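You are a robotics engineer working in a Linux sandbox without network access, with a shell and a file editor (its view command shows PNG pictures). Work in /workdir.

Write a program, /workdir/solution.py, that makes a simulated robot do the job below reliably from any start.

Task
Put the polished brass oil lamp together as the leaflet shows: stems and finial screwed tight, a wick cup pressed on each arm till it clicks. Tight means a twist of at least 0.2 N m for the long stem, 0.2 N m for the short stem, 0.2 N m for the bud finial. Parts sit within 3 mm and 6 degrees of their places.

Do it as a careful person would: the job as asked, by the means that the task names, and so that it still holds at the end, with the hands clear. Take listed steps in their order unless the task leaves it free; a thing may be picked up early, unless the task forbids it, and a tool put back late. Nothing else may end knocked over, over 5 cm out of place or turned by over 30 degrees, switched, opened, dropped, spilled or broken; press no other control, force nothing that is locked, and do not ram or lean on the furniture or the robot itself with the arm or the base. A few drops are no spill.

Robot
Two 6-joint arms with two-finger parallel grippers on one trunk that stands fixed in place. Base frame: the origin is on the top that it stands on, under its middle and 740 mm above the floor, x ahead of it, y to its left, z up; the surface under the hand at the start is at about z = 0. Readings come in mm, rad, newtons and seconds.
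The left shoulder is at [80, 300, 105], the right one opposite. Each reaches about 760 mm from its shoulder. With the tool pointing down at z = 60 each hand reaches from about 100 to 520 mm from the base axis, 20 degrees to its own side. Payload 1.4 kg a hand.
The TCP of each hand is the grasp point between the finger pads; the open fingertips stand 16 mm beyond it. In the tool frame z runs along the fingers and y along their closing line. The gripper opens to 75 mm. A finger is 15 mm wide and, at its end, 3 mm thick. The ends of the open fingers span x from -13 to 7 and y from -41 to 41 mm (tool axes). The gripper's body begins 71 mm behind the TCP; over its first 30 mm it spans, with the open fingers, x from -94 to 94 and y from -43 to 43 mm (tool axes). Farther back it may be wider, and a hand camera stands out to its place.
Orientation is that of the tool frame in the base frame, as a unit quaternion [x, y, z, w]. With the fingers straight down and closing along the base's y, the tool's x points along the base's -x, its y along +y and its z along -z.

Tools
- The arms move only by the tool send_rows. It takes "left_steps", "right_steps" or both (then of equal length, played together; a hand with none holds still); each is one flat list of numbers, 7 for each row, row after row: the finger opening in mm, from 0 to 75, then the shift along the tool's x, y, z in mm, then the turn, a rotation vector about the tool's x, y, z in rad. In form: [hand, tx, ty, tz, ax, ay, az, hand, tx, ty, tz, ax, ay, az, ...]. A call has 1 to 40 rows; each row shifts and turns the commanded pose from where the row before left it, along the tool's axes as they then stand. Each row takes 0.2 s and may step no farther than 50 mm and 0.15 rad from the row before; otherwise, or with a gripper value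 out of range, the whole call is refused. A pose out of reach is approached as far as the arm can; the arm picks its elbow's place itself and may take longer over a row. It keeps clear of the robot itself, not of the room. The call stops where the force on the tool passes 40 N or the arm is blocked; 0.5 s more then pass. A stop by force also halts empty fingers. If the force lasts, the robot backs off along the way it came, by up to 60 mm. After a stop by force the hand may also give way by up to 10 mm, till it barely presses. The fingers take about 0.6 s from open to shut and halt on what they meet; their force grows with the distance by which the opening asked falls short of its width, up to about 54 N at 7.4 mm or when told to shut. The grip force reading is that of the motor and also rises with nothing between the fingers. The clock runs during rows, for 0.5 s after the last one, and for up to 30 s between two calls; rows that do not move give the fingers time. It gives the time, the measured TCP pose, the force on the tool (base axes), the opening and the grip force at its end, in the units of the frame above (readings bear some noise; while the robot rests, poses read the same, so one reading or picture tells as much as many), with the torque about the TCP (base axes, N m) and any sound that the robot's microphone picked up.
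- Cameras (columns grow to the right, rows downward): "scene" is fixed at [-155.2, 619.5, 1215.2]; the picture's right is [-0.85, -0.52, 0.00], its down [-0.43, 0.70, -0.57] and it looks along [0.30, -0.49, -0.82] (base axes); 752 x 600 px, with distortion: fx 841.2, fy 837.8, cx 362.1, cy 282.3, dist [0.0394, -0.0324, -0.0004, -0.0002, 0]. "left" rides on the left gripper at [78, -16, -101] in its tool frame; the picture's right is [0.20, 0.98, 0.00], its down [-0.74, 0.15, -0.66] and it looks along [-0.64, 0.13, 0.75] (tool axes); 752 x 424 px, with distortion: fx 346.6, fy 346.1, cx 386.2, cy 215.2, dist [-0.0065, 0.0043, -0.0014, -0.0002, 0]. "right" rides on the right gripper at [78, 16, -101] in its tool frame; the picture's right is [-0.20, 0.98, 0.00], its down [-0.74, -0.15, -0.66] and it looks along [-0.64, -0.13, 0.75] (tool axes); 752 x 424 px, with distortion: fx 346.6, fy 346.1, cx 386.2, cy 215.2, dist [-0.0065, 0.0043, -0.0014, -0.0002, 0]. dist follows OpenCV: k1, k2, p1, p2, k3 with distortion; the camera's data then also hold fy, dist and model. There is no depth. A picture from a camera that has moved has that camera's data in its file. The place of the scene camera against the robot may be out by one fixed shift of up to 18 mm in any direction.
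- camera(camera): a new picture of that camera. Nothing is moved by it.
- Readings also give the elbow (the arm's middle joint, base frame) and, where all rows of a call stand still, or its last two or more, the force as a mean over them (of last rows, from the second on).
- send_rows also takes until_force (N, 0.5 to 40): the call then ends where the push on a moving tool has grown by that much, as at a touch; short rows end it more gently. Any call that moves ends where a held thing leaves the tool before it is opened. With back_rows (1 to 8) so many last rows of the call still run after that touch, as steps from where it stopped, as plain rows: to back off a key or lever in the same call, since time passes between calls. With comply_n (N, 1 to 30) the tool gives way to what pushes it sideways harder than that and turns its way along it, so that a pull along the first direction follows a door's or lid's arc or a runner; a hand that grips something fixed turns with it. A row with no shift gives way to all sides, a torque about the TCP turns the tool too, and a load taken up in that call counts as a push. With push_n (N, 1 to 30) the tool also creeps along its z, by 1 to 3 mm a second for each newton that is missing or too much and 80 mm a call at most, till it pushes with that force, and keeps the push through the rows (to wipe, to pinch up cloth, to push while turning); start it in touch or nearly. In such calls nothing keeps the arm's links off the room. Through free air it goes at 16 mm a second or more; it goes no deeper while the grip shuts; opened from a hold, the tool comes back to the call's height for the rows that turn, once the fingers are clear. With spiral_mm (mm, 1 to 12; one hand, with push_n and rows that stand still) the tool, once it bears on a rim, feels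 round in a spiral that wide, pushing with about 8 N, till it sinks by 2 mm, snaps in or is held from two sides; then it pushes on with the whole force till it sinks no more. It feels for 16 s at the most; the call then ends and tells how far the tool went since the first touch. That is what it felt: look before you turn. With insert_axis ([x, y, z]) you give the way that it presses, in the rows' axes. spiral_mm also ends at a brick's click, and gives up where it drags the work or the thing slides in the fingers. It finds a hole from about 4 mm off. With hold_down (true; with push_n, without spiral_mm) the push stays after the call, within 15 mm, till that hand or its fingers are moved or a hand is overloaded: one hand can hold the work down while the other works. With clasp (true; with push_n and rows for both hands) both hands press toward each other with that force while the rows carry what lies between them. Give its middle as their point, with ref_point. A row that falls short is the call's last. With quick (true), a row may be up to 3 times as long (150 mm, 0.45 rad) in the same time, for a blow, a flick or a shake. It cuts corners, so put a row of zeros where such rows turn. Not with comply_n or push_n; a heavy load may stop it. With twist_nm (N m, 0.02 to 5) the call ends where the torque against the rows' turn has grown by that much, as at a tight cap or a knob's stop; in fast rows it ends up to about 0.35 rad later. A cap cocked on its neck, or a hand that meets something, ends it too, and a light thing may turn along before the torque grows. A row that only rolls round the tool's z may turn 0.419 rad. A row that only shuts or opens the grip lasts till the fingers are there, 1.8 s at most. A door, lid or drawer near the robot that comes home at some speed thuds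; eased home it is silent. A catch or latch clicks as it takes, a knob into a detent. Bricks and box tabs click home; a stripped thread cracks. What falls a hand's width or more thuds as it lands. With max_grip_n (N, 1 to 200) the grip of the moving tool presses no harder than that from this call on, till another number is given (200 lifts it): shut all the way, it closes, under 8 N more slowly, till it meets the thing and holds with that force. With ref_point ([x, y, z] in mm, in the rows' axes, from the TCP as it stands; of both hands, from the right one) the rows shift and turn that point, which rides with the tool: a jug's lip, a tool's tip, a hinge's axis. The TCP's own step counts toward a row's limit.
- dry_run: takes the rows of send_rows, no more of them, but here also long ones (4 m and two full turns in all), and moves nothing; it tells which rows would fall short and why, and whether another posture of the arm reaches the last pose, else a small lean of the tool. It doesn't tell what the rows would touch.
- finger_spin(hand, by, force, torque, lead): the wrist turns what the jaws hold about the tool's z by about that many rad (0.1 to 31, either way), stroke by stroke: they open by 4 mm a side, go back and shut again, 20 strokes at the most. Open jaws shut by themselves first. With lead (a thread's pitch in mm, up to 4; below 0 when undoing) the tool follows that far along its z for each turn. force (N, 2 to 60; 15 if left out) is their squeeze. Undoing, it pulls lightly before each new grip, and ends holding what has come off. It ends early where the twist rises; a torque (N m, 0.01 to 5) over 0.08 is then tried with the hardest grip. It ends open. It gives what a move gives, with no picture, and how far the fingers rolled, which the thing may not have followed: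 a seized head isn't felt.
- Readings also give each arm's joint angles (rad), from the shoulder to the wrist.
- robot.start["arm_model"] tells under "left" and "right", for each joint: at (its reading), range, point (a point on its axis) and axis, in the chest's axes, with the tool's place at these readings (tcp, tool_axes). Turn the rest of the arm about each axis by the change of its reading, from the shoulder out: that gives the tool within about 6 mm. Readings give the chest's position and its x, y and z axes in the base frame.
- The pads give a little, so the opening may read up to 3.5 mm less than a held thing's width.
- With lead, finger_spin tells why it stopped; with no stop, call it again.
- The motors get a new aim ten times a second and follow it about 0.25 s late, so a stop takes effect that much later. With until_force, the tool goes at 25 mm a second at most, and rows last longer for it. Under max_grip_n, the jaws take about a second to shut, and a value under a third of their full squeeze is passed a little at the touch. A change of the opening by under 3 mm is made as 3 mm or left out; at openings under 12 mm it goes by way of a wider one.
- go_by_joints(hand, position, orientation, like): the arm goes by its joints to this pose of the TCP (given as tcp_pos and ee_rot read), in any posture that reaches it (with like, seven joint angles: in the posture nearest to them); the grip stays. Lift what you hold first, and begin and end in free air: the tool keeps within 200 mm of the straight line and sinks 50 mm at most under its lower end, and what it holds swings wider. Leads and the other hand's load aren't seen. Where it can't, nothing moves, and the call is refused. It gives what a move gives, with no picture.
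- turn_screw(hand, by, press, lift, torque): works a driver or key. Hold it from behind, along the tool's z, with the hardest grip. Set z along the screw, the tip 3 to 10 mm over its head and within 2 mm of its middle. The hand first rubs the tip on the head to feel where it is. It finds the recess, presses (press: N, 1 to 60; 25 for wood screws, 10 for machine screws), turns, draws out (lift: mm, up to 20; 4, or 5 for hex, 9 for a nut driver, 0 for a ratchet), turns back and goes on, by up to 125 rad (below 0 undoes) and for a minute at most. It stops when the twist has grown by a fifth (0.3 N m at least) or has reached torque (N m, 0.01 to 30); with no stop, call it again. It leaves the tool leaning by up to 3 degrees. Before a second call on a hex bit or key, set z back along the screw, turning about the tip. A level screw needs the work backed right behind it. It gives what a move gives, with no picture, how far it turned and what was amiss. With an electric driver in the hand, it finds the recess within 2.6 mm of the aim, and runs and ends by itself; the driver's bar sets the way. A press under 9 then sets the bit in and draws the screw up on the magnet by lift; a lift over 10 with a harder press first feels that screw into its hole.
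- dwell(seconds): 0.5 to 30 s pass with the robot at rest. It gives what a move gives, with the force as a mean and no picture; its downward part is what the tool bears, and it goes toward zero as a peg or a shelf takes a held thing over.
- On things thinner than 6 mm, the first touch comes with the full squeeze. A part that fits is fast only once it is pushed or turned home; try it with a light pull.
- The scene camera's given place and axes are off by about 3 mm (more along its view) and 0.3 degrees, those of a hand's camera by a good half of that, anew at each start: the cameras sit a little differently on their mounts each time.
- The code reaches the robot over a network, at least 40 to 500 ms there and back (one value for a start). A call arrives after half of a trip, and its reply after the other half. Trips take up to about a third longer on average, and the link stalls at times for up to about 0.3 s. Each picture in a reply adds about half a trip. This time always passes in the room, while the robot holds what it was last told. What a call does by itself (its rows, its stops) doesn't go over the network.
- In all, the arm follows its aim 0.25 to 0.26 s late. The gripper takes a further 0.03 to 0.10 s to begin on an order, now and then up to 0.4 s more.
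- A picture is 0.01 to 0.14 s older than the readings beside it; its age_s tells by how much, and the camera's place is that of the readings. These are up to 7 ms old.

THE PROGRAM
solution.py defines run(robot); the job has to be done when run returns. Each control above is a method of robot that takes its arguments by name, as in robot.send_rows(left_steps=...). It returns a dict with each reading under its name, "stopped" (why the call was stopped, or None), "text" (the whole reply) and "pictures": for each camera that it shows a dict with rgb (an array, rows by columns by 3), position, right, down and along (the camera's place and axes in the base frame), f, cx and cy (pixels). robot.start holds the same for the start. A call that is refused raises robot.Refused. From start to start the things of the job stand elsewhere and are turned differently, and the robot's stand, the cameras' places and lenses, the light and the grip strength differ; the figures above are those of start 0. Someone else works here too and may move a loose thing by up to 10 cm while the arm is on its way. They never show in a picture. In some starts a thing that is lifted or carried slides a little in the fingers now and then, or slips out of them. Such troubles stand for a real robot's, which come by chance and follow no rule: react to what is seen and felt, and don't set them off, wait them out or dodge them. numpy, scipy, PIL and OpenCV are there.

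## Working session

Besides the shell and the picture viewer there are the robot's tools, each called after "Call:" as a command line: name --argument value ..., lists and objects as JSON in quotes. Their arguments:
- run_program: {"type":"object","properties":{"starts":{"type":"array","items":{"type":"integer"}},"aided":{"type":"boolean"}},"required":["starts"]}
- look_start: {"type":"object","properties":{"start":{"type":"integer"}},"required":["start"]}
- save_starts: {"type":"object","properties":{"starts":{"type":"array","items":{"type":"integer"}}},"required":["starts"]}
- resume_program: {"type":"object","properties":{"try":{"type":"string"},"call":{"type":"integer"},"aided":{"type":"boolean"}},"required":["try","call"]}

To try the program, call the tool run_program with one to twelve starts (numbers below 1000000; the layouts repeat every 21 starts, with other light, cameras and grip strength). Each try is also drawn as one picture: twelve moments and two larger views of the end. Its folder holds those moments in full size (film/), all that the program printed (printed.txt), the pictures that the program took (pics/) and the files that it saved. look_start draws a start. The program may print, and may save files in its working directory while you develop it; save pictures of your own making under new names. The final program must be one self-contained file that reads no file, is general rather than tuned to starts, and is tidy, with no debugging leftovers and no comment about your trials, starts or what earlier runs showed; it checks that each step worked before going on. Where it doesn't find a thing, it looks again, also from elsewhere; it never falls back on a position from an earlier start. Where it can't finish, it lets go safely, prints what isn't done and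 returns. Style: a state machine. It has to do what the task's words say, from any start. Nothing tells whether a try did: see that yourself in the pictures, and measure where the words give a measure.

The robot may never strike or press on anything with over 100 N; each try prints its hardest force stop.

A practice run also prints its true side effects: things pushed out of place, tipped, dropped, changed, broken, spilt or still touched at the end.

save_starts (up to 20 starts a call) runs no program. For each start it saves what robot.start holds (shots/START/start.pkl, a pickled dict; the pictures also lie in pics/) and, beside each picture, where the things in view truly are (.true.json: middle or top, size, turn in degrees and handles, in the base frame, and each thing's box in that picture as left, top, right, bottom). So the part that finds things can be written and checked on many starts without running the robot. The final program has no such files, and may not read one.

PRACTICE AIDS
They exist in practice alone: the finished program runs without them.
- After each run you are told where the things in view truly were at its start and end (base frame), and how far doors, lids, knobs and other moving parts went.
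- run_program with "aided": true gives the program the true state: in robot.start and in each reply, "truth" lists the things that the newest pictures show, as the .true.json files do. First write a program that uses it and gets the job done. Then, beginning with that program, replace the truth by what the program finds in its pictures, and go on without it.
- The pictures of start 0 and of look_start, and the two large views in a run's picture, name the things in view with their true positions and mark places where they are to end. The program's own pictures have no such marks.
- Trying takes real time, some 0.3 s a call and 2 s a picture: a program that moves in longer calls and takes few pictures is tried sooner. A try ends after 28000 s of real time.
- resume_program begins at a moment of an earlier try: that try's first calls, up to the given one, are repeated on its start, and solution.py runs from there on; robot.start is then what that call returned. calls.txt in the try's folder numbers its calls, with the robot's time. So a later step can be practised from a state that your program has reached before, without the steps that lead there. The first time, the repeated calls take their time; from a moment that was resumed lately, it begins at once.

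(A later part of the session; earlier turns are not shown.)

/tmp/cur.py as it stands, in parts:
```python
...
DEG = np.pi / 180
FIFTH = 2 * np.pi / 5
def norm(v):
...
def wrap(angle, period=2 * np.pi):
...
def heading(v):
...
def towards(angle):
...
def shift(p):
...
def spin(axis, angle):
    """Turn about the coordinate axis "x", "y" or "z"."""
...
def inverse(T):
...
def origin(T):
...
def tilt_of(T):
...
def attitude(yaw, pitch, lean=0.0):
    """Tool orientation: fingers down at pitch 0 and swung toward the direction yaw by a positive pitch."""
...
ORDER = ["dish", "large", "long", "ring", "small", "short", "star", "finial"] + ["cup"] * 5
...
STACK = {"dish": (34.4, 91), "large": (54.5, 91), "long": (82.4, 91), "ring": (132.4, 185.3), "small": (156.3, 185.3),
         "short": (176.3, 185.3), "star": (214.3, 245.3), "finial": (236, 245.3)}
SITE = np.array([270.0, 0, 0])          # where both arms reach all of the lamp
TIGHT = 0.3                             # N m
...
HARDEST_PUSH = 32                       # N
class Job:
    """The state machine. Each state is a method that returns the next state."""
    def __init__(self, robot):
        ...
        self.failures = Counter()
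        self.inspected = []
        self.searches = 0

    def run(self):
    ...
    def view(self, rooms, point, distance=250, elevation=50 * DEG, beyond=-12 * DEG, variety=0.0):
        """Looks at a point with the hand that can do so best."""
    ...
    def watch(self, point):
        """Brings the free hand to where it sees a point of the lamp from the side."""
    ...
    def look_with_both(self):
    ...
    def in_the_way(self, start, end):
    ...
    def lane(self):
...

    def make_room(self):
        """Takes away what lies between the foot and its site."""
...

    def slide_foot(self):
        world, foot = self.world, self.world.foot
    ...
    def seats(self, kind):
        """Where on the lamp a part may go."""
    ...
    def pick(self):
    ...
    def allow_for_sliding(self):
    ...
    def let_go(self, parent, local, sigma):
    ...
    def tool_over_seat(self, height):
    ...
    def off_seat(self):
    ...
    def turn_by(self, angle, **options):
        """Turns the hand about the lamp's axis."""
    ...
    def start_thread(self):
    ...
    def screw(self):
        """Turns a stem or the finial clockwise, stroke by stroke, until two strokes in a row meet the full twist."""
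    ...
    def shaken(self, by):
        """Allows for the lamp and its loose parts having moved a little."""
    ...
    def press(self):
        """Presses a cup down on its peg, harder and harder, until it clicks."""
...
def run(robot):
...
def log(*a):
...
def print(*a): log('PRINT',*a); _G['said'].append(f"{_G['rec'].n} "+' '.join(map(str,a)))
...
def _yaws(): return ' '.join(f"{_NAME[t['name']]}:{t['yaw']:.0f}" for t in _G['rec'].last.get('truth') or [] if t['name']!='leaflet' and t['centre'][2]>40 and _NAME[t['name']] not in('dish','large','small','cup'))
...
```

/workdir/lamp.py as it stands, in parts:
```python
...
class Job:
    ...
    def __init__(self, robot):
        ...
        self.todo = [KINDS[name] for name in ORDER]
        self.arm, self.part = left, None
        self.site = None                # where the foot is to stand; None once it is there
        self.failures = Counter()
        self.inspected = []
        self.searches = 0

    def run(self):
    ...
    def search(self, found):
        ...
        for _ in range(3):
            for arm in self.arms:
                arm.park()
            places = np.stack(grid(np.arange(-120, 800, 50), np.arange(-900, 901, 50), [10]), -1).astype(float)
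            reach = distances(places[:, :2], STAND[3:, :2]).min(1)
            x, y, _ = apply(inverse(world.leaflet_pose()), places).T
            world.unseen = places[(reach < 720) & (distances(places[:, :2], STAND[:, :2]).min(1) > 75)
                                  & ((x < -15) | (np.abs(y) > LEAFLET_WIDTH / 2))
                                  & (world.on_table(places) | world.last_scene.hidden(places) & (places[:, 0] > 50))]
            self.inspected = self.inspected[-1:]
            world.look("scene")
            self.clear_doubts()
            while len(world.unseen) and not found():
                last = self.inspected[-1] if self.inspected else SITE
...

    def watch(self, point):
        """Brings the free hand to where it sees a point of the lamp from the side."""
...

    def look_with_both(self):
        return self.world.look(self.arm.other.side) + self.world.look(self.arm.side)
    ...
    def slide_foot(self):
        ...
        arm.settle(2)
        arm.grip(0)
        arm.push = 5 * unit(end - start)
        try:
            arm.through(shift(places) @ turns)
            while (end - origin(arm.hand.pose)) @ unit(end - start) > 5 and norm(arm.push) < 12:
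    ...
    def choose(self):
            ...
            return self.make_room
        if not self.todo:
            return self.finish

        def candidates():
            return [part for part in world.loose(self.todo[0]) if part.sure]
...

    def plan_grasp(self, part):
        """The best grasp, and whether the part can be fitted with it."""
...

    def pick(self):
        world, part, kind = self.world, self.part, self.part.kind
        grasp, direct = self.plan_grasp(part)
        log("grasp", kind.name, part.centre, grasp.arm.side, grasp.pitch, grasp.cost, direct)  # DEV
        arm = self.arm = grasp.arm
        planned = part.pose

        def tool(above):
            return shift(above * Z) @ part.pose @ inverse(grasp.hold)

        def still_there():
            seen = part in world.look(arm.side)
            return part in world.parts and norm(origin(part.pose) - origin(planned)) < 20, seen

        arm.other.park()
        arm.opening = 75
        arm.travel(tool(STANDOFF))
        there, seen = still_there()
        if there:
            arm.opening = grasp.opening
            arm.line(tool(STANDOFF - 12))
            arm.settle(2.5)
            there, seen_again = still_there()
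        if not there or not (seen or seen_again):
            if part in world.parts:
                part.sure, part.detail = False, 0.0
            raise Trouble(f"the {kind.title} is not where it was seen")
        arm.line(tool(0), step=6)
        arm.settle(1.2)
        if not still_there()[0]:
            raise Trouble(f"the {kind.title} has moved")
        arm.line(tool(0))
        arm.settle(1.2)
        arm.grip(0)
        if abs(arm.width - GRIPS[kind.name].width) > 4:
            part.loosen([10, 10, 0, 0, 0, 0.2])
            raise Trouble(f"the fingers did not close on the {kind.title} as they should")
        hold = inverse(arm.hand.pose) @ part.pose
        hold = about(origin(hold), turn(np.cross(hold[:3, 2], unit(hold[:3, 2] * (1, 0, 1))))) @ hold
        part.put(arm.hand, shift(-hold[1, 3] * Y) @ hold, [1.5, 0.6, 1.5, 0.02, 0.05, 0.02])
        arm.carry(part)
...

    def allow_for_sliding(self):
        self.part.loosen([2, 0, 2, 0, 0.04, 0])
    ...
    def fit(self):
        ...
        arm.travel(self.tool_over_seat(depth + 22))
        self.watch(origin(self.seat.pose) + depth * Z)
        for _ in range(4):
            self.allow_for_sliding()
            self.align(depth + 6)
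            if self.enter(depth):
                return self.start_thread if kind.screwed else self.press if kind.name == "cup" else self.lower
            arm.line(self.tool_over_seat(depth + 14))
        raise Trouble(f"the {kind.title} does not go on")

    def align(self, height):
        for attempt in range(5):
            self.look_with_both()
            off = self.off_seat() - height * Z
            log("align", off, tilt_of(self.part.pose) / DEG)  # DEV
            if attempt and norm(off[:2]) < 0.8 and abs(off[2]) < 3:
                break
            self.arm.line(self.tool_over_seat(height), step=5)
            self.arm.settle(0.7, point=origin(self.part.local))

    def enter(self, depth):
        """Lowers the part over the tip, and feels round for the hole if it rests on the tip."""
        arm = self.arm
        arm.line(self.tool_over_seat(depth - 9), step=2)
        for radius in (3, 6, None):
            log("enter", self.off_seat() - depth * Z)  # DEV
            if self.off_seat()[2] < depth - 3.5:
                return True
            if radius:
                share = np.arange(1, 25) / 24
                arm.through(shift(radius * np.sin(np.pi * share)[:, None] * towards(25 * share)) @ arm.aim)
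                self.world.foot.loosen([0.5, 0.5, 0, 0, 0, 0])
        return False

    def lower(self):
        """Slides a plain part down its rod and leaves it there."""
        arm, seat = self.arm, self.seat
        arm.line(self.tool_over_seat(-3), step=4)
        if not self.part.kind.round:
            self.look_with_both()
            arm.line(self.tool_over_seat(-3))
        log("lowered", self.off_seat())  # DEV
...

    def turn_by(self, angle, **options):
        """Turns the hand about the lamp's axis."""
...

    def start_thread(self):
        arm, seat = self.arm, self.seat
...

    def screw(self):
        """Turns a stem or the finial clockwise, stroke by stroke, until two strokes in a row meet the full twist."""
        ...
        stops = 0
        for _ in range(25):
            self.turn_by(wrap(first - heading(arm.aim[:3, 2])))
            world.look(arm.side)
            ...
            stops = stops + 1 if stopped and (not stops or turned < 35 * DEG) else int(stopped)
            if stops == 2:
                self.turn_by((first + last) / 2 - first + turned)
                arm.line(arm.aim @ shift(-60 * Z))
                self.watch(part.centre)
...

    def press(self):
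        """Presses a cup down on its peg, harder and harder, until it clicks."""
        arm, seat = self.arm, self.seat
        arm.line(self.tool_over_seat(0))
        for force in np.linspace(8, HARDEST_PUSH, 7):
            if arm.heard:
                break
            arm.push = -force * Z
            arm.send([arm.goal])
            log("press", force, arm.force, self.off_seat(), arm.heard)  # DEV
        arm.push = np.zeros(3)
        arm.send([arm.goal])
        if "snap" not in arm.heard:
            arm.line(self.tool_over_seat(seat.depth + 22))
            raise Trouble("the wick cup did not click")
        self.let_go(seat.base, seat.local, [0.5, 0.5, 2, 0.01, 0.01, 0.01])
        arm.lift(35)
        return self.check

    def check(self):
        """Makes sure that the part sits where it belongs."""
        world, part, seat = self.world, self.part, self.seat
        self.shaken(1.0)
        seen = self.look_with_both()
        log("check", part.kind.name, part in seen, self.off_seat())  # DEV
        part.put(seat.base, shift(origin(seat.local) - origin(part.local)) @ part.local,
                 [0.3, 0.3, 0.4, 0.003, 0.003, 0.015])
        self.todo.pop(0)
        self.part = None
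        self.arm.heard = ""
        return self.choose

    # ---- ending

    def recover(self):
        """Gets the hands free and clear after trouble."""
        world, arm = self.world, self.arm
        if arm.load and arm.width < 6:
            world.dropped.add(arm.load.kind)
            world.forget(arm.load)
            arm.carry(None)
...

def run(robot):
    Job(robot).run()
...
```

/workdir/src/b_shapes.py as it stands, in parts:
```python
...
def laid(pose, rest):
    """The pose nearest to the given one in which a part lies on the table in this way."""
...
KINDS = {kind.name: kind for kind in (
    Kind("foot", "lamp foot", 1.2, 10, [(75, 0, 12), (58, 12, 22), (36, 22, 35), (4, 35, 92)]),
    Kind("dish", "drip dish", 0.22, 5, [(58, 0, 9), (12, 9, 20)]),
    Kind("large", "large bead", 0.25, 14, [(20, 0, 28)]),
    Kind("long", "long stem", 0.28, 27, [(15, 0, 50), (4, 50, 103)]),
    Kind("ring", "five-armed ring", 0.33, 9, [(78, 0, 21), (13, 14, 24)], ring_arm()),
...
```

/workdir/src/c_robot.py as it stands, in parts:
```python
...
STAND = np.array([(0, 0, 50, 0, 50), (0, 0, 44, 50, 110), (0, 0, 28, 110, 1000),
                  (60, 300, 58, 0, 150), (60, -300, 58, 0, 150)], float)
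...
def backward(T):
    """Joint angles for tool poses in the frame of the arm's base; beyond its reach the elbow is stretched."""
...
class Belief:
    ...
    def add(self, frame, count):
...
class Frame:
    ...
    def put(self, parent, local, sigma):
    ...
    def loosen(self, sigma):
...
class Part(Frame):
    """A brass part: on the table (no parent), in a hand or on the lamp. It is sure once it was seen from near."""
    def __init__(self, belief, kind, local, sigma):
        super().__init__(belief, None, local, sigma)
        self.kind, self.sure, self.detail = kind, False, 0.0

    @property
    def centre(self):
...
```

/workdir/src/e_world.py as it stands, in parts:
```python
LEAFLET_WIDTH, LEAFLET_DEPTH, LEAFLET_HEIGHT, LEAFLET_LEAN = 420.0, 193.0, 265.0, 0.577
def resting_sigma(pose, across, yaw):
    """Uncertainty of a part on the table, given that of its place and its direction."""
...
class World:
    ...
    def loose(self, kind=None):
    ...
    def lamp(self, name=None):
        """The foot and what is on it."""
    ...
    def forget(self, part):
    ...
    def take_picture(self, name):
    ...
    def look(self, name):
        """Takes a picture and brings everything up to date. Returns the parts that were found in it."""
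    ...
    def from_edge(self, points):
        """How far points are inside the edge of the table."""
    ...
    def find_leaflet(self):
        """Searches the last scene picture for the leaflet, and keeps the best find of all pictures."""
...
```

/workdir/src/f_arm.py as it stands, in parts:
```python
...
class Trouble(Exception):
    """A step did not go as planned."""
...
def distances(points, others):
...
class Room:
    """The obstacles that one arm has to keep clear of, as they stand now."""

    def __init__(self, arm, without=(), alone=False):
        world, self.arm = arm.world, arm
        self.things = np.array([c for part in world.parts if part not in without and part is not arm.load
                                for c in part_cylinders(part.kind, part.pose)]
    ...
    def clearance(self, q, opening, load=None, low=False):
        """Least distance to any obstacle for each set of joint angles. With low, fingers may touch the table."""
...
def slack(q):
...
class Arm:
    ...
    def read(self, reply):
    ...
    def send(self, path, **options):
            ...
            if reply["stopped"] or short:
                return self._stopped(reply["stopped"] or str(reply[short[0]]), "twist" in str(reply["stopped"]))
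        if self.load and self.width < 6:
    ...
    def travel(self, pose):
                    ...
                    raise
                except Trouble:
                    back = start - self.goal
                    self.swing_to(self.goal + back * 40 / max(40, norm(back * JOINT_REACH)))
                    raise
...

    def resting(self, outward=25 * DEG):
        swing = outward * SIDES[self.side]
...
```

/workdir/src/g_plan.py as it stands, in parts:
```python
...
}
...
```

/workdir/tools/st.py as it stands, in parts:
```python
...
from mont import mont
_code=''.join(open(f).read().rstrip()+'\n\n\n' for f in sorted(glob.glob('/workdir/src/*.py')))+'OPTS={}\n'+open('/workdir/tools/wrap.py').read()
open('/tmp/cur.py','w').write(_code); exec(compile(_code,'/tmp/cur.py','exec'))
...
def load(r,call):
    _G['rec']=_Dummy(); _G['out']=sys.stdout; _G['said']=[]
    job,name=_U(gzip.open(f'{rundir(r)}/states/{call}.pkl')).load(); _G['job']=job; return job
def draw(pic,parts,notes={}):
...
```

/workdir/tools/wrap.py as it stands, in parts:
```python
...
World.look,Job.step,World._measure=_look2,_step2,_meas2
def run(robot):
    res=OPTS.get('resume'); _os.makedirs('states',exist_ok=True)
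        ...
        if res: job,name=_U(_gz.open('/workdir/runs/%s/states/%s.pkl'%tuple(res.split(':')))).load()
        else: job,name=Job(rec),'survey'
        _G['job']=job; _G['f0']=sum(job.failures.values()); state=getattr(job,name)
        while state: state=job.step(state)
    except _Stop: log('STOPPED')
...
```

```bash
cd /workdir && grep -h "REPLY" runs/025_start[013]/trace.txt | sed 's/.*REPLY//; s/row [0-9]*//; s/(left hand)\|(right hand)//; s/[0-9.]\+/N/g' | sort | uniq -c | sort -rn | head; grep -h "stroke True" runs/025_start[013]/trace.txt | cut -c1-130
```

```text
     43  stopped in  : the arm was blocked (forearm on something outside); the commanded pose is now the measured one None
     12  stopped in  : the torque grew by the amount asked; the commanded pose is now the measured one None
      6  stopped in  : the force on the tool passed its limit at N N (the readings are from after the stop); the commanded pose is now the measured one None
      5  stopped in  : the arm was blocked; the commanded pose is now the measured one None
      4  stopped in  : the arm was blocked (hand on something outside); the commanded pose is now the measured one None
      3  stopped in  : the held thing left the tool; the commanded pose is now the measured one None
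      1  stopped in  : the arm was blocked (upper arm on something outside); the commanded pose is now the measured one None
 226 stroke True 77.62 [  0.   9. -17.] [-0.   0.3 -0.6] [1.1 0.8 0.3] foot:-21 long:149
 234 stroke True 5.93 [-13.  -3. -10.] [-0.   0.3 -0.9] [2.4 0.8 0. ] foot:-21 long:148
 428 stroke True 83.99 [  4. -10.   0.] [ 0.3 -0.3 -0.8] [-0.4  1.1  0.5] foot:-21 ring:-28 long:138 short:118
 436 stroke True 1.48 [14. -5.  2.] [ 0.3 -0.4 -1.1] [ 1.  0. -0.] foot:-21 ring:-29 long:137 short:117
 291 stroke True 79.81 [  1.   6. -11.] [-0.2  0.2 -0.5] [ 0.6 -1.   0.9] foot:46 long:143
 299 stroke True 3.99 [-17.   2. -17.] [-0.2  0.2 -0.8] [ 0.8  0.9 -0.5] foot:46 long:144
 497 stroke True 83.03 [ 2. -3. -8.] [ 0.  -0.1 -0.7] [-0.5  0.2  1.5] foot:46 ring:123 long:140 short:142
 506 stroke True 11.46 [-2.  0. -2.] [ 0. -0. -1.] [ 2.   0.  -0.9] foot:46 ring:121 long:138 short:139
 299 stroke True 79.71 [  3.  26. -24.] [-0.1  0.  -0.2] [-0.3  1.2  1.1] foot:137 long:113
 307 stroke True 1.48 [-15.   1. -27.] [-0.1  0.  -0.5] [ 1.4  1.  -0.4] foot:135 long:110
 529 stroke True 83.00 [ 6. -1. -1.] [-0.1 -0.2 -0.5] [-0.1 -0.3 -0.1] foot:135 ring:120 long:105 short:119
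 537 stroke True 5.36 [-23.   7.  -9.] [-0.1 -0.2 -0.8] [ 1.7  0.4 -0.7] foot:135 ring:116 long:101 short:110
```

```bash
cd /workdir && tools/e <<'E'
sub('f','"twist" in str(reply["stopped"])','"torque grew" in str(reply["stopped"])')
sub('f','''    def resting(self''','''    def yields_to(self, pull):
        """Pulls lightly upward and tells whether the hand follows."""
        self.relax()
        before = self.hand.pose[2, 3]
        self.push = pull * Z
        self.send([self.goal] * 3)
        log("pull", self.hand.pose[2, 3] - before)  # DEV
        risen = self.hand.pose[2, 3] - before > 1.5 * pull
        self.relax()
        return risen

    def resting(self''')
sub('c','''        self.kind, self.sure, self.detail = kind, False, 0.0
''','''        self.kind, self.sure, self.detail = kind, False, 0.0
        self.fast = False               # screwed tight or clicked home
''')
sub('h','''        self.arm, self.part = left, None
''','''        self.arm, self.part, self.seat = left, None, None
''')
sub('h','''        self.searches = 0
''','''        self.corrections = 0            # how often the part has been gripped again on the lamp
''')
sub('h','''                except Trouble:
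                    continue
''','''                except NoWay:
                    continue
''')
between('h','''            world.unseen = places[(reach''','''            self.inspected = self''','''            world.unseen = places[(reach < 720) & (distances(places[:, :2], STAND[:, :2]).min(1) > 75)
                                  & ((x < -15) | (np.abs(y) > LEAFLET_WIDTH / 2)) & (world.from_edge(places) > 0)]
''')
between('h','    def watch(self','    def look_with_both','''    def watch(self, point, elevation=20 * DEG, variety=0.0):
        """Brings the free hand to where it sees a point of the lamp."""
        return self.view([Room(self.arm.other)], point, 250, elevation, 0.0, variety + 0.3 * self.failures[len(self.todo)])

''')
between('h','''        for arm in self.arms:
            swing = arm.goal[0]''','''            world.look("scene")
            world.find_leaflet()
        return''','''        for arm in self.arms:
            world.take_picture(arm.side)
            swing = arm.goal[0]
            arm.swing_to(backward(shift(300 * towards(swing) + 200 * Z) @ attitude(swing, 25 * DEG)))
        for widest in (75, 25):
            for arm in self.arms:
                postures = np.array([arm.resting(outward * DEG) for outward in range(widest, 24, -10)])
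                arm.swing_to(postures[np.argmax(np.minimum(Room(arm).clearance(postures, arm.opening), 25))])
''')
sub('h','''        if not self.todo:
            return self.finish

''','''        if not self.todo:
            return self.look_over

''')
between('h','    def plan_grasp(self','    def pick(self','''    def fitting_costs(self, kind):
        if self.site is None:
            return fitting_costs(self.arms, kind, self.seats(kind))
        return {(arm, pitch): 0.0 for arm in self.arms for pitch in PITCHES if abs(pitch - GRIPS[kind.name].pitch) < 8}

    def plan_grasp(self, part):
        """The best grasp, and whether the part can be fitted with it."""
        world, kind = self.world, part.kind
        found = [grasp for arm in self.arms for grasp in grasps(Room(arm, [part], alone=True), kind, part.pose)]
        costs = self.fitting_costs(kind)
        direct = direct_grasps(found, costs) if self.site is None else []
        if direct and direct[0].cost < 6:
            return direct[0], True
        best, plan = (direct[0].cost, (direct[0], True)) if direct else (np.inf, None)
        for grasp in sorted(found, key=lambda grasp: grasp.cost)[:6]:
            cost = grasp.cost + best_put_down(world, grasp.arm, part, grasp.hold, self.lane(), costs)[0]
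            if cost < best:
                best, plan = cost, (grasp, False)
        log("indirect", best, [d.cost for d in direct[:1]])  # DEV
        if not plan:
            raise Trouble(f"the {kind.title} cannot be gripped where it lies")
        return plan

''')
between('h','    def pick(self','    def allow_for_sliding','''    def pick(self):
        world, part, kind = self.world, self.part, self.part.kind
        grasp, direct = self.plan_grasp(part)
        log("grasp", kind.name, part.centre, grasp.arm.side, grasp.pitch, grasp.cost, direct, "lean", (part.pose @ inverse(grasp.hold))[2, 1] / DEG)  # DEV
        arm = self.arm = grasp.arm
        self.seat, planned = None, part.pose

        def tool(share):
            return backed_off(part.pose @ inverse(grasp.hold), share)

        def still_there():
            seen = part in world.look(arm.side)
            return part in world.parts and norm(origin(part.pose) - origin(planned)) < 20, seen

        arm.other.park()
        arm.opening = 75 if Room(arm).clearance(arm.solve(tool(1))[None], 75)[0] > 10 else grasp.opening
        arm.travel(tool(1))
        there, seen = still_there()
        if there:
            arm.opening = grasp.opening
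            arm.line(tool(0.7))
            arm.settle(2.5)
            there, seen_again = still_there()
        if not there or not (seen or seen_again):
            if part in world.parts:
                part.sure, part.detail = False, 0.0
            raise Trouble(f"the {kind.title} is not where it was seen")
        arm.line(tool(0), step=6)
        if arm.settle(1.2, tries=3) and still_there()[0]:
            arm.line(tool(0))
            if arm.settle(1.2, tries=4):
                self.take_hold()
                arm.line(backed_off(arm.aim))
                world.look(arm.side)
                return self.fit if direct else self.put_down
        world.bad_poses.append(arm.aim)
        raise Trouble(f"the fingers did not get round the {kind.title}")

    def close_on(self, part):
        arm = self.arm
        arm.grip(0)
        if abs(arm.width - GRIPS[part.kind.name].width) > 4:
            self.world.bad_poses.append(arm.aim)
            raise Trouble(f"the fingers did not close on the {part.kind.title} as they should")

    def take_hold(self):
        arm, part = self.arm, self.part
        self.close_on(part)
        part.put(arm.hand, squared(inverse(arm.hand.pose) @ part.pose, part.kind), [1.5, 0.6, 1.5, 0.02, 0.05, 0.02])
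        arm.carry(part)

    def put_down(self):
        world, arm, part, kind = self.world, self.arm, self.part, self.part.kind
        cost, pose = best_put_down(world, arm, part, part.local, self.lane(), self.fitting_costs(kind))
        if pose is None:
            raise Trouble(f"there is no place to put the {kind.title} down")
        log("put down", origin(pose), cost)  # DEV
        self.seat = None
        arm.other.park()
        arm.travel(backed_off(pose @ inverse(squared(part.local, kind))))
        self.allow_for_sliding()
        world.look(arm.side)
        arm.settle(3)
        arm.line(shift(-3 * Z) @ pose @ inverse(squared(part.local, kind)), step=6)
        self.let_go(None, laid(part.pose, rest_of(kind, pose)), resting_sigma(pose, 4, 0.1))
        arm.line(backed_off(arm.aim))
        world.look(arm.side)
        return self.choose

''')
between('h','''        self.watch(origin(self.seat.pose) + depth * Z)''','''    def turn_by(''','''        self.watch(origin(self.seat.pose) + depth * Z)
        arm.heard, self.corrections = "", 0
        for _ in range(4):
            self.align(depth + 6)
            sunk = self.enter(depth)
            if kind.screwed:
                self.turn_by(-55 * DEG)
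            elif sunk:
                return self.press if kind.name == "cup" else self.lower
            if not self.withdraw():
                return self.screw if kind.screwed else self.step_back
        raise Trouble(f"the {kind.title} does not go on")

    def align(self, height):
        for attempt in range(6):
            if attempt == 0 or not seen:
                self.allow_for_sliding()
                self.shaken(3.0 * attempt)
            found = self.look_with_both()
            seen = self.part in found and any(part in found for part in self.world.lamp())
            off = self.off_seat() - height * Z
            log("align", seen, off, tilt_of(self.part.pose) / DEG)  # DEV
            if seen and attempt and norm(off[:2]) < 0.8 and abs(off[2]) < 3:
                return
            if seen:
                self.arm.line(self.tool_over_seat(height), step=5)
                self.arm.settle(0.7, point=origin(self.part.local))
            else:
                self.watch(self.part.centre, variety=3.0)
        if not seen:
            raise Trouble(f"the {self.part.kind.title} and the lamp are not both in sight")

    def enter(self, depth):
        """Lowers the part over the tip, and feels round for the hole if it rests on the tip."""
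        arm = self.arm
        arm.line(self.tool_over_seat(depth - 9), step=2)
        for radius in (3, 5, None):
            off = self.off_seat()
            log("enter", off - depth * Z)  # DEV
            if off[2] < depth - 3.5 and norm(off[:2]) < 6:
                return True
            if radius:
                share = np.arange(1, 25) / 24
                arm.through(shift(radius * np.sin(np.pi * share)[:, None] * towards(25 * share)) @ arm.aim)
                self.world.foot.loosen([0.5, 0.5, 0, 0, 0, 0])
        return False

    def withdraw(self):
        """Takes the held part off the lamp if it follows a light pull. If it has caught, it is left there."""
        part, seat = self.part, self.seat
        if self.arm.yields_to(5 if part.kind.screwed else 3.5):
            self.arm.line(self.tool_over_seat(seat.depth + 20), step=6)
            return True
        self.leave_on_lamp(1.5)
        return False

    def leave_on_lamp(self, doubt):
        part, seat = self.part, self.seat
        local = shift(max(0, self.off_seat()[2]) * Z) @ seat.local @ spin("z", self.twist_on_seat())
        self.let_go(seat.base, local, [0.5, 0.5, doubt, 0.005, 0.005, 0.04])

    def twist_on_seat(self):
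        return heading((inverse(self.seat.pose) @ self.part.pose)[:3, 0])

    def lower(self):
        """Slides a plain part down its rod and leaves it there."""
        arm = self.arm
        arm.line(self.tool_over_seat(-3), step=4)
        if self.part.kind.name == "star":
            self.look_with_both()
            arm.line(self.tool_over_seat(-3))
        log("lowered", self.off_seat())  # DEV
        self.leave_on_lamp(3.0)
        return self.step_back

    def step_back(self):
        self.arm.lift(max(35, self.seat.depth + 10))
        return self.check

''')
between('h','    def start_thread(self','    def screw(self','')
sub('h','''        for _ in range(25):
            self.turn_by''','''        for _ in range(int(45 / (first - last)) + 4):
            self.turn_by''')
sub('h','''            arm.grip(0)
            if abs(arm.width - GRIPS[part.kind.name].width) > 4:
                raise Trouble(f"the fingers did not close on the {part.kind.title} as they should")
            stopped''','''            self.close_on(part)
            stopped''')
sub('h','''            if stops == 2:
''','''            if stops == 2:
                part.fast = True
''')
between('h','    def press(self','def run(robot)','''    def press(self):
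        """Presses a cup down on its peg, harder and harder, until it clicks."""
        arm = self.arm
        arm.line(self.tool_over_seat(0))
        for force in np.linspace(8, HARDEST_PUSH, 7):
            if "snap" in arm.heard:
                break
            arm.push = -force * Z
            arm.send([arm.goal])
            log("press", force, arm.force, self.off_seat(), arm.heard)  # DEV
        arm.push = np.zeros(3)
        arm.send([arm.goal])
        if "snap" not in arm.heard:
            self.world.bad_poses.append(arm.aim)
            raise Trouble("the wick cup did not click")
        self.leave_on_lamp(2.0)
        return self.step_back

    def check(self):
        """Makes sure that the part sits where it belongs."""
        world, part, kind, seat = self.world, self.part, self.part.kind, self.seat
        part.fast |= kind.name == "cup" and "snap" in self.arm.heard
        self.shaken(1.0)
        seen = part in self.look_with_both()
        for _ in range(3):
            if not seen:
                part.loosen([0.5, 0.5, 4, 0.02, 0.02, 0.1])
                seen = part in self.watch(part.centre, 28 * DEG, 3.0)
        if not seen:
            self.give_up_part()
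            raise Trouble(f"the {kind.title} is not on the lamp")
        if kind.name == "star":
            self.watch(part.centre, 55 * DEG)
            self.seat = seat = self.seats(kind)[0]
        height, twist = self.off_seat()[2], wrap(self.twist_on_seat(), FIFTH) * (kind.name == "star")
        log("check", kind.name, self.off_seat(), twist / DEG, part.fast, _yaws())  # DEV
        if kind.screwed and not part.fast:
            return self.screw
        if kind.name == "cup" and not part.fast or not part.fast and self.corrections < 3 and (height > 2.5 or abs(twist) > 2.5 * DEG):
            self.corrections += 1
            return self.grip_again
        part.put(seat.base, shift(origin(seat.local) - origin(part.local)) @ part.local,
                 [0.3, 0.3, 0.4, 0.003, 0.003, 0.015])
        self.todo.pop(0)
        self.part = self.seat = None
        return self.choose

    def give_up_part(self):
        self.world.dropped.add(self.part.kind)
        self.world.forget(self.part)
        self.part = self.seat = None

    def grip_again(self):
        """Takes hold of a part that is on the lamp but not as it should be."""
        world, part, kind = self.world, self.part, self.part.kind
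        hold = holds(kind, GRIPS[kind.name].pitch, kind.usual_rest) @ spin("z", FIFTH / 2)
        (cost, place), arm = min(((best_fitting(Room(arm, [part], alone=True), kind, hold, Seat(part, np.eye(4), self.seat.depth),
                                                kind.name == "ring"), arm) for arm in self.arms), key=lambda way: way[0][0])
        if not np.isfinite(cost):
            raise Trouble(f"the {kind.title} cannot be reached on the lamp")
        self.arm = arm
        arm.other.park()
        arm.opening, arm.heard = open_width(kind), ""
        arm.travel(shift((place.depth + 25) * Z) @ place.pose @ inverse(hold))
        self.watch(part.centre)
        for above in (25, 0):
            world.look(arm.side)
            arm.line(shift(above * Z) @ place.pose @ inverse(hold), step=6)
            arm.settle(1.2, tries=3)
        self.take_hold()
        twist = self.twist_on_seat()
        self.seat = self.seat._replace(local=self.seat.local @ spin("z", twist - wrap(twist, FIFTH) * (kind.name == "star")))
        return self.press if kind.name == "cup" else self.lower

    # ---- ending

    def recover(self):
        """Gets the hand free and clear after trouble."""
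        world, arm, part, seat = self.world, self.arm, self.part, self.seat
        over_seat = bool(arm.load and seat) and norm(self.off_seat()[:2]) < 10
        if arm.load and arm.width < 6:
            arm.carry(None)
            if over_seat:
                part.put(seat.base, shift(4 * part.kind.screwed * Z) @ seat.local, [0.5, 0.5, 3, 0.01, 0.01, 0.1])
            else:
                self.give_up_part()
        arm.relax()
        if arm.load and (not over_seat or self.off_seat()[2] > seat.depth + 4 or self.withdraw()):
            return self.put_down
        if arm.opening < 10:
            arm.grip(min(75, max(arm.width + 22, open_width(part.kind) if part else 0)))
        if self.part in world.loose():
            self.part.loosen([5, 5, 0, 0, 0, 0.1])
        if Room(arm, alone=True).clearance(arm.goal[None], arm.opening)[0] < 12 and slack(arm.solve(backed_off(arm.aim))) > 0:
            arm.line(backed_off(arm.aim))
        return self.check if self.part in world.lamp() else self.choose if world.foot else self.take_stock

    def look_over(self):
        """Looks at the finished lamp from both sides."""
        world, seen = self.world, []
        self.shaken(2.0)
        for attempt in range(3):
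            for arm in self.arms:
                seen += self.view([Room(arm, alone=True)], world.foot.centre + 125 * Z, 280, 30 * DEG, 0.0, 2.0 * attempt)
            missing = [cup for cup in world.lamp("cup") if cup not in seen]
            if not missing:
                log("over", [part.kind.name for part in world.lamp() if part not in seen], wrap(heading(world.lamp("star")[0].local[:3, 0]) - heading(world.lamp("ring")[0].local[:3, 0]), FIFTH) / DEG, _yaws())  # DEV
                return self.finish
        for self.part in missing:
            self.todo.append(self.part.kind)
            self.give_up_part()
        raise Trouble("a wick cup has come off")

    def finish(self):
        if self.todo:
            print("Not done:", ", ".join(kind.title for kind in self.todo))
        if self.todo and self.recover() == self.put_down:
            self.put_down()
        for arm in self.arms:
            arm.park()


''')
E
tools/py <<'E'
exec(open('/workdir/tools/fake.py').read())
# how near the complete lamp can a part be gripped?
job=fake(9); W=job.world
for p in W.loose(): W.forget(p)
W.foot.local=shift(SITE)
for k,(b,t) in STACK.items():
    p=Part(W.belief,KINDS[k],shift(b*Z),[1]*6); p.parent=W.foot; W.parts.append(p)
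rng=np.random.default_rng(0)
for name in ('cup','finial'):
  k=KINDS[name]
  for d in (110,130,150,175,200):
    cs=[]
    for a in np.linspace(0,np.pi,13):
        r=k.usual_rest; P=spin('z',rng.uniform(0,6.28))@spin('y',r.tilt); P=shift(SITE+d*towards(a)-P[:3,2]*(1,1,0)*k.height/2+r.height*Z)@P
        g=[x.cost for arm in job.arms for x in grasps(Room(arm,alone=True),k,P)]
        cs.append(min(g+[99]))
    print(name,d,np.array(cs))
E
```

```text
cup 110 [3.8 3.1 2.1 1.9 1.6 1.3 1.4 1.5 1.9 1.6 1.5 3.1 3.7]
cup 130 [1.1 0.8 0.9 0.8 0.8 0.8 0.9 1.3 1.  1.3 1.5 2.2 3.3]
cup 150 [0.7 0.5 0.5 0.5 0.6 0.4 0.4 0.6 0.6 0.6 1.  1.8 2.5]
cup 175 [0.3 0.3 0.3 0.2 0.2 0.2 0.3 0.3 0.4 0.5 0.6 1.8 4.4]
cup 200 [ 0.2  0.1  0.1  0.1  0.1  0.1  0.2  0.3  0.5  0.6  0.7  1.8 99. ]
finial 110 [ 1.1  4.8  4.6  3.3  3.9  1.1  2.3  4.3  1.9  4.6  3.2  4.8 99. ]
finial 130 [7.9 3.6 0.9 1.9 1.3 0.7 2.1 0.6 0.8 0.8 2.2 2.1 4.8]
finial 150 [6.7 4.2 0.7 1.1 0.9 1.3 0.7 3.2 3.4 1.5 2.  1.6 4.1]
finial 175 [0.3 2.2 0.3 0.3 0.7 0.3 0.4 0.3 0.6 0.9 1.  5.2 6.2]
finial 200 [ 2.5  0.2  1.7  0.2  0.1  0.2  0.2  0.6  0.8  1.2  2.5  4.9 99. ]
```

```bash
cd /workdir && tools/e <<'E'
sub('f','''    def __init__(self, arm, without=(), alone=False):
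        world, self.arm = arm.world, arm
        self.things = np.array([c for part''','''    def __init__(self, arm, without=(), alone=False, extra=()):
        world, self.arm = arm.world, arm
        self.things = np.array([*extra] + [c for part''')
between('h','    def make_room(self','    def slide_foot','''    def hemmed_in(self, part):
        """Whether the half-built lamp would make a part hard to grip when its turn comes."""
        if part in self.cleared or ORDER.index(part.kind.name) <= ORDER.index("ring") or norm(part.centre - self.site) > 230:
            return False
        rooms = [Room(arm, [part], alone=True, extra=[(*self.site[:2], *size) for size in LAMP_CYLINDERS]) for arm in self.arms]
        return all(grasp.cost > 3.2 for room in rooms for grasp in grasps(room, part.kind, part.pose))

    def make_room(self):
        """Takes away what lies between the foot and its site, and what lies too near to that."""
        start, end = self.lane()
        there = norm(end - start) < 12
        parts = list(filter(self.hemmed_in, self.world.loose())) if there else self.in_the_way(start, end)
        if parts:
            self.part = parts[self.failures[len(self.todo)] % len(parts)]
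            self.cleared.append(self.part)
            return self.pick
        if not there:
            return self.slide_foot
        self.site = None
        return self.choose

''')
sub('h','''        self.inspected = []
''','''        self.inspected, self.cleared = [], []
''')
sub('h','''SITE = np''','''LAMP_CYLINDERS = [(60, 0, 45), (20, 45, 290), (87, 132, 168), (43, 214, 228)]
SITE = np''')
sub('/workdir/tools/wrap.py','''        else: job,name=Job(rec),'survey'
''','''        else: job,name=Job(rec),'survey'
        if res: _mend(job,rec)
''')
sub('/workdir/tools/wrap.py','''def run(robot):''','''def _mend(job,rec):
    class R: start=job.arm.reply
    new=Job(R); old=not hasattr(job.world,'table_corners')
    for a,b in [(job,new),(job.world,new.world),*zip(job.arms,new.arms)]+[(p,Part(new.world.belief,p.kind,p.local,[1]*6)) for p in job.world.parts]:
        for k,v in vars(b).items(): vars(a).setdefault(k,v)
    if old: job.world.scene_table=False; job.world.table_corners=np.array([(-80,-450),(-80,450),(800,450),(800,-450.)])
def run(robot):''')
sub('/workdir/tools/st.py',"_G['job']=job; return job","_G['job']=job; _mend(job,None); return job")
E
python tools/build.py dev fails=4 calls=900 resume=025_start0:487
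```

```text
(no output)
```

Call:
resume_program --try "025_start0" --call 487 --aided true

```text
start 0: the program ran to its end; ended at 2239 s after 900 calls; force stops 0; side effects: none; picture: runs/026_start0/film.png
truly, at the start (base frame, mm): lamp foot middle [322.0, 39.0, 46.0], turned -5.0 degrees; wide drip dish middle [280.0, 282.0, 10.0], turned -4.0 degrees; large bead middle [391.0, 246.0, 14.0], turned 72.0 degrees; five-armed ring middle [468.0, -250.0, 12.0], turned -15.0 degrees; small bead middle [521.0, 40.0, 10.0], turned 86.0 degrees; small star dish middle [494.0, 138.0, 11.0], turned 105.0 degrees; long stem middle [86.0, 106.0, 14.0], turned -46.0 degrees; short stem middle [291.0, -87.0, 13.0], turned -163.0 degrees; bud finial middle [456.0, -431.0, 13.0], turned -61.0 degrees; wick cup middle [321.0, -250.0, 11.0], turned 125.0 degrees; wick cup middle [146.0, -51.0, 11.0], turned 23.0 degrees; wick cup middle [225.0, -223.0, 11.0], turned -63.0 degrees; wick cup middle [366.0, -472.0, 11.0], turned 112.0 degrees; wick cup middle [299.0, -389.0, 11.0], turned 164.0 degrees; leaflet middle [689.0, -51.0, 133.0], turned -88.0 degrees
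truly, at the end (base frame, mm): lamp foot middle [273.0, 38.0, 46.0], turned -21.0 degrees; wide drip dish middle [273.0, 38.0, 44.0], turned -98.0 degrees; large bead middle [273.0, 39.0, 68.0], turned -52.0 degrees; five-armed ring middle [269.0, 34.0, 144.0], turned -33.0 degrees; small bead middle [273.0, 39.0, 166.0], turned 69.0 degrees; small star dish middle [273.0, 39.0, 225.0], turned 106.0 degrees; long stem middle [273.0, 38.0, 133.0], turned 133.0 degrees; short stem middle [273.0, 38.0, 210.0], turned 101.0 degrees; bud finial middle [273.0, 38.0, 263.0], turned -135.0 degrees; wick cup middle [339.0, -251.0, 15.0], turned -155.0 degrees; wick cup middle [458.0, -202.0, 15.0], turned -172.0 degrees; wick cup middle [188.0, -171.0, 15.0], turned 162.0 degrees; wick cup middle [416.0, -439.0, 15.0], turned 121.0 degrees; wick cup middle [235.0, -478.0, 11.0], turned 73.0 degrees
792 put_down: the wick cup slipped out of the fingers
806 pick: the wick cup slipped out of the fingers
895 pick: the wick cup slipped out of the fingers
1125 pick: the wick cup slipped out of the fingers
left 5 calls 1387 cpu 101 wall 1392
```

```bash
cd /workdir && tools/tr 26.0 487 1400 | grep -v "look" | cut -c1-150 | head -110
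```

```text
 487 STATE pick finial t=892.3
 487 grasp finial [457.8 -431.8 13.2] right 85 1.69 True lean 7.96
 503 STATE fit finial t=
 503 fit cost 2.59
 509 align True [-0.9 -0.6 12.7] 4.42
 514 align True [-1. 0.7 0.2] 0.17
 521 align True [0.6 0.4 0. ] 0.20
 522 enter [0.1 -0.2 -1.8]
 523 enter [-0.4 0.4 -2.3]
 524 enter [0.4 0.1 -1.7]
 527 pull 1.95
 530 STATE screw finial t=970.8
 531 stroke 119.59 -0.41 55.00
 537 stroke False 119.73 [2. 1. 5.] [-0.2 -0. 7.1] [-0.2 -0.2 -2.7] foot:-21 ring:-29 star:122 long:137 short:117 finial:81
 545 stroke False 119.86 [2. -6. 10.] [-0.1 -0.4 6.6] [1. -0.3 -2.2] foot:-21 ring:-29 star:122 long:137 short:117 finial:-37
 553 stroke False 119.44 [-3. 5. 5.] [-0.1 -0.4 6.2] [0. 0.6 -2.3] foot:-21 ring:-29 star:122 long:137 short:117 finial:-156
 561 stroke False 120.01 [2. 9. 6.] [-0.1 -0.5 5.8] [0.5 0.5 -2.7] foot:-21 ring:-29 star:122 long:137 short:117 finial:84
 569 stroke False 120.04 [0. 20. 7.] [-0.1 -0.5 5.4] [0.4 0.2 -2.3] foot:-21 ring:-29 star:122 long:137 short:117 finial:-36
 578 stroke False 120.04 [8. -1. 7.] [-0.1 -0.5 5. ] [2. -0.4 -2. ] foot:-21 ring:-29 star:122 long:137 short:117 finial:-155
 587 stroke False 119.96 [1. 14. 7.] [-0.1 -0.5 4.6] [0.2 -0. -0.8] foot:-21 ring:-29 star:122 long:137 short:117 finial:84
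 596 stroke False 120.18 [5. -2. 5.] [-0.1 -0.5 4.2] [1.1 -0.4 -1. ] foot:-21 ring:-29 star:122 long:137 short:117 finial:-37
 605 stroke False 119.76 [22. 1. 4.] [-0.1 -0.5 3.7] [-0.5 0. 0.3] foot:-21 ring:-29 star:122 long:137 short:117 finial:-155
 613 stroke False 119.64 [2. 10. 0.] [-0.1 -0.5 3.3] [-0.3 0.3 -2.1] foot:-21 ring:-29 star:122 long:137 short:117 finial:84
 622 stroke False 120.30 [14. -10. 7.] [-0.1 -0.5 2.9] [0.6 0.6 -2. ] foot:-21 ring:-29 star:122 long:137 short:117 finial:-36
 630 stroke False 119.84 [6. -2. 6.] [-0.1 -0.5 2.5] [0.4 -0.1 -1. ] foot:-21 ring:-29 star:122 long:137 short:117 finial:-155
 638 stroke False 120.02 [16. -5. 6.] [-0.1 -0.5 2. ] [1.5 0.7 -2. ] foot:-21 ring:-29 star:122 long:137 short:117 finial:84
 647 stroke False 119.67 [-1. 9. 2.] [-0.1 -0.5 1.6] [-0.8 -0.1 0.5] foot:-21 ring:-29 star:122 long:137 short:117 finial:-36
 656 stroke False 120.15 [18. 2. 5.] [-0.1 -0.5 1.2] [1.5 -0. -2.2] foot:-21 ring:-29 star:122 long:137 short:117 finial:-154
 664 stroke False 119.60 [-10. 10. 2.] [-0.1 -0.5 0.8] [0.5 0.6 -1.3] foot:-21 ring:-29 star:122 long:137 short:117 finial:86
 672 stroke False 119.71 [9. -12. 8.] [-0.1 -0.5 0.3] [-0.2 0.1 -2.2] foot:-21 ring:-29 star:122 long:137 short:117 finial:-35
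 680 REPLY stopped in row 16 (right hand): the torque grew by the amount asked None
 680 stroke True 98.84 [-3. 3. -5.] [-0.1 -0.5 -0.1] [1.6 -0. -1.2] foot:-21 ring:-30 star:114 long:137 short:109 finial:-123
 688 REPLY stopped in row 3 (right hand): the torque grew by the amount asked None
 688 stroke True 7.91 [1. -5. 3.] [-0.1 -0.5 -0.4] [-2.1 2.4 -2.4] foot:-21 ring:-33 star:106 long:133 short:101 finial:-135
 695 STATE check finial t=
 697 check finial [-0.1 -0.5 -0.5] 0.00 True foot:-21 ring:-33 star:106 long:133 short:101 finial:-135
 697 STATE choose t=
 697 STATE pick cup t=
 697 indirect 12.11 []
 697 grasp cup [147.8 -51.4 10.5] right 35 0.84 False lean -0.00
 712 STATE put_down cup t=
 712 put down [440. -150. 0.] 11.31
 722 STATE choose cup t=
 722 STATE pick cup t=
 722 indirect 10.31 []
 722 grasp cup [443.3 -150. 10.6] right 25 0.07 False lean 0.00
 734 STATE put_down cup t=
 734 put down [465. -150. 0.] 10.37
 741 STATE choose cup t=
 741 STATE pick cup t=
 741 indirect 10.28 []
 741 grasp cup [466.1 -148.5 10.7] right 25 0.07 False lean 0.00
 752 STATE put_down cup t=
 752 put down [465. -150. 0.] 10.34
 758 STATE choose cup t=
 758 STATE pick cup t=
 758 indirect 11.25 []
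 758 grasp cup [228.7 -223.4 10.4] right -5 0.31 False lean -0.00
 771 STATE put_down cup t=
 771 put down [240. -175. 0.] 11.03
 778 STATE choose cup t=
 778 STATE pick cup t=
 778 indirect 11.01 []
 778 grasp cup [240.4 -174.2 10.6] right 5 0.21 False lean 0.00
 789 STATE put_down cup t=
 789 put down [240. -175. 0.] 10.94
 792 REPLY stopped in row 7 (right hand): the held thing left the tool None
 792 PRINT put_down: the wick cup slipped out of the fingers
 792 STATE recover cup t=1427.4
 795 STATE choose t=1431.7
 795 STATE pick cup t=1431.7
 795 indirect 10.28 []
 795 grasp cup [465. -149.2 10.5] right 25 0.08 False lean 0.00
 806 REPLY stopped in row 4 (right hand): the held thing left the tool None
 806 PRINT pick: the wick cup slipped out of the fingers
 806 STATE recover cup t=1448.8
 808 STATE choose t=1451.6
 808 STATE pick cup t=1451.6
 808 indirect 10.55 []
 808 grasp cup [326. -249.8 10.7] right 5 0.11 False lean 0.00
 823 STATE put_down cup t=
 823 put down [315. -250. 0.] 10.58
 830 STATE choose cup t=
 830 STATE pick cup t=
 830 indirect 10.58 []
 830 grasp cup [315.4 -249.2 10.6] right 5 0.13 False lean 0.00
 841 STATE put_down cup t=
 841 put down [315. -250. 0.] 10.59
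 848 STATE choose cup t=
 848 STATE pick cup t=
 848 indirect 10.58 []
 848 grasp cup [314.6 -249.1 10.6] right 5 0.13 False lean 0.00
 860 STATE put_down cup t=
 860 put down [315. -250. 0.] 10.60
 867 STATE choose cup t=
 867 STATE pick cup t=
 867 indirect 10.58 []
 867 grasp cup [315.5 -251.2 10.6] right 5 0.13 False lean -0.00
 878 STATE put_down cup t=
 878 put down [315. -250. 0.] 10.59
 885 STATE choose cup t=
 885 STATE pick cup t=
 885 indirect 10.58 []
 885 grasp cup [315.1 -247.5 10.6] right 5 0.13 False lean 0.00
 895 REPLY stopped in row 4 (right hand): the held thing left the tool None
 895 PRINT pick: the wick cup slipped out of the fingers
 895 STATE recover cup t=1586.1
 897 STATE choose t=1588.7
 897 STATE pick cup t=1588.7
 897 indirect 10.71 []
```

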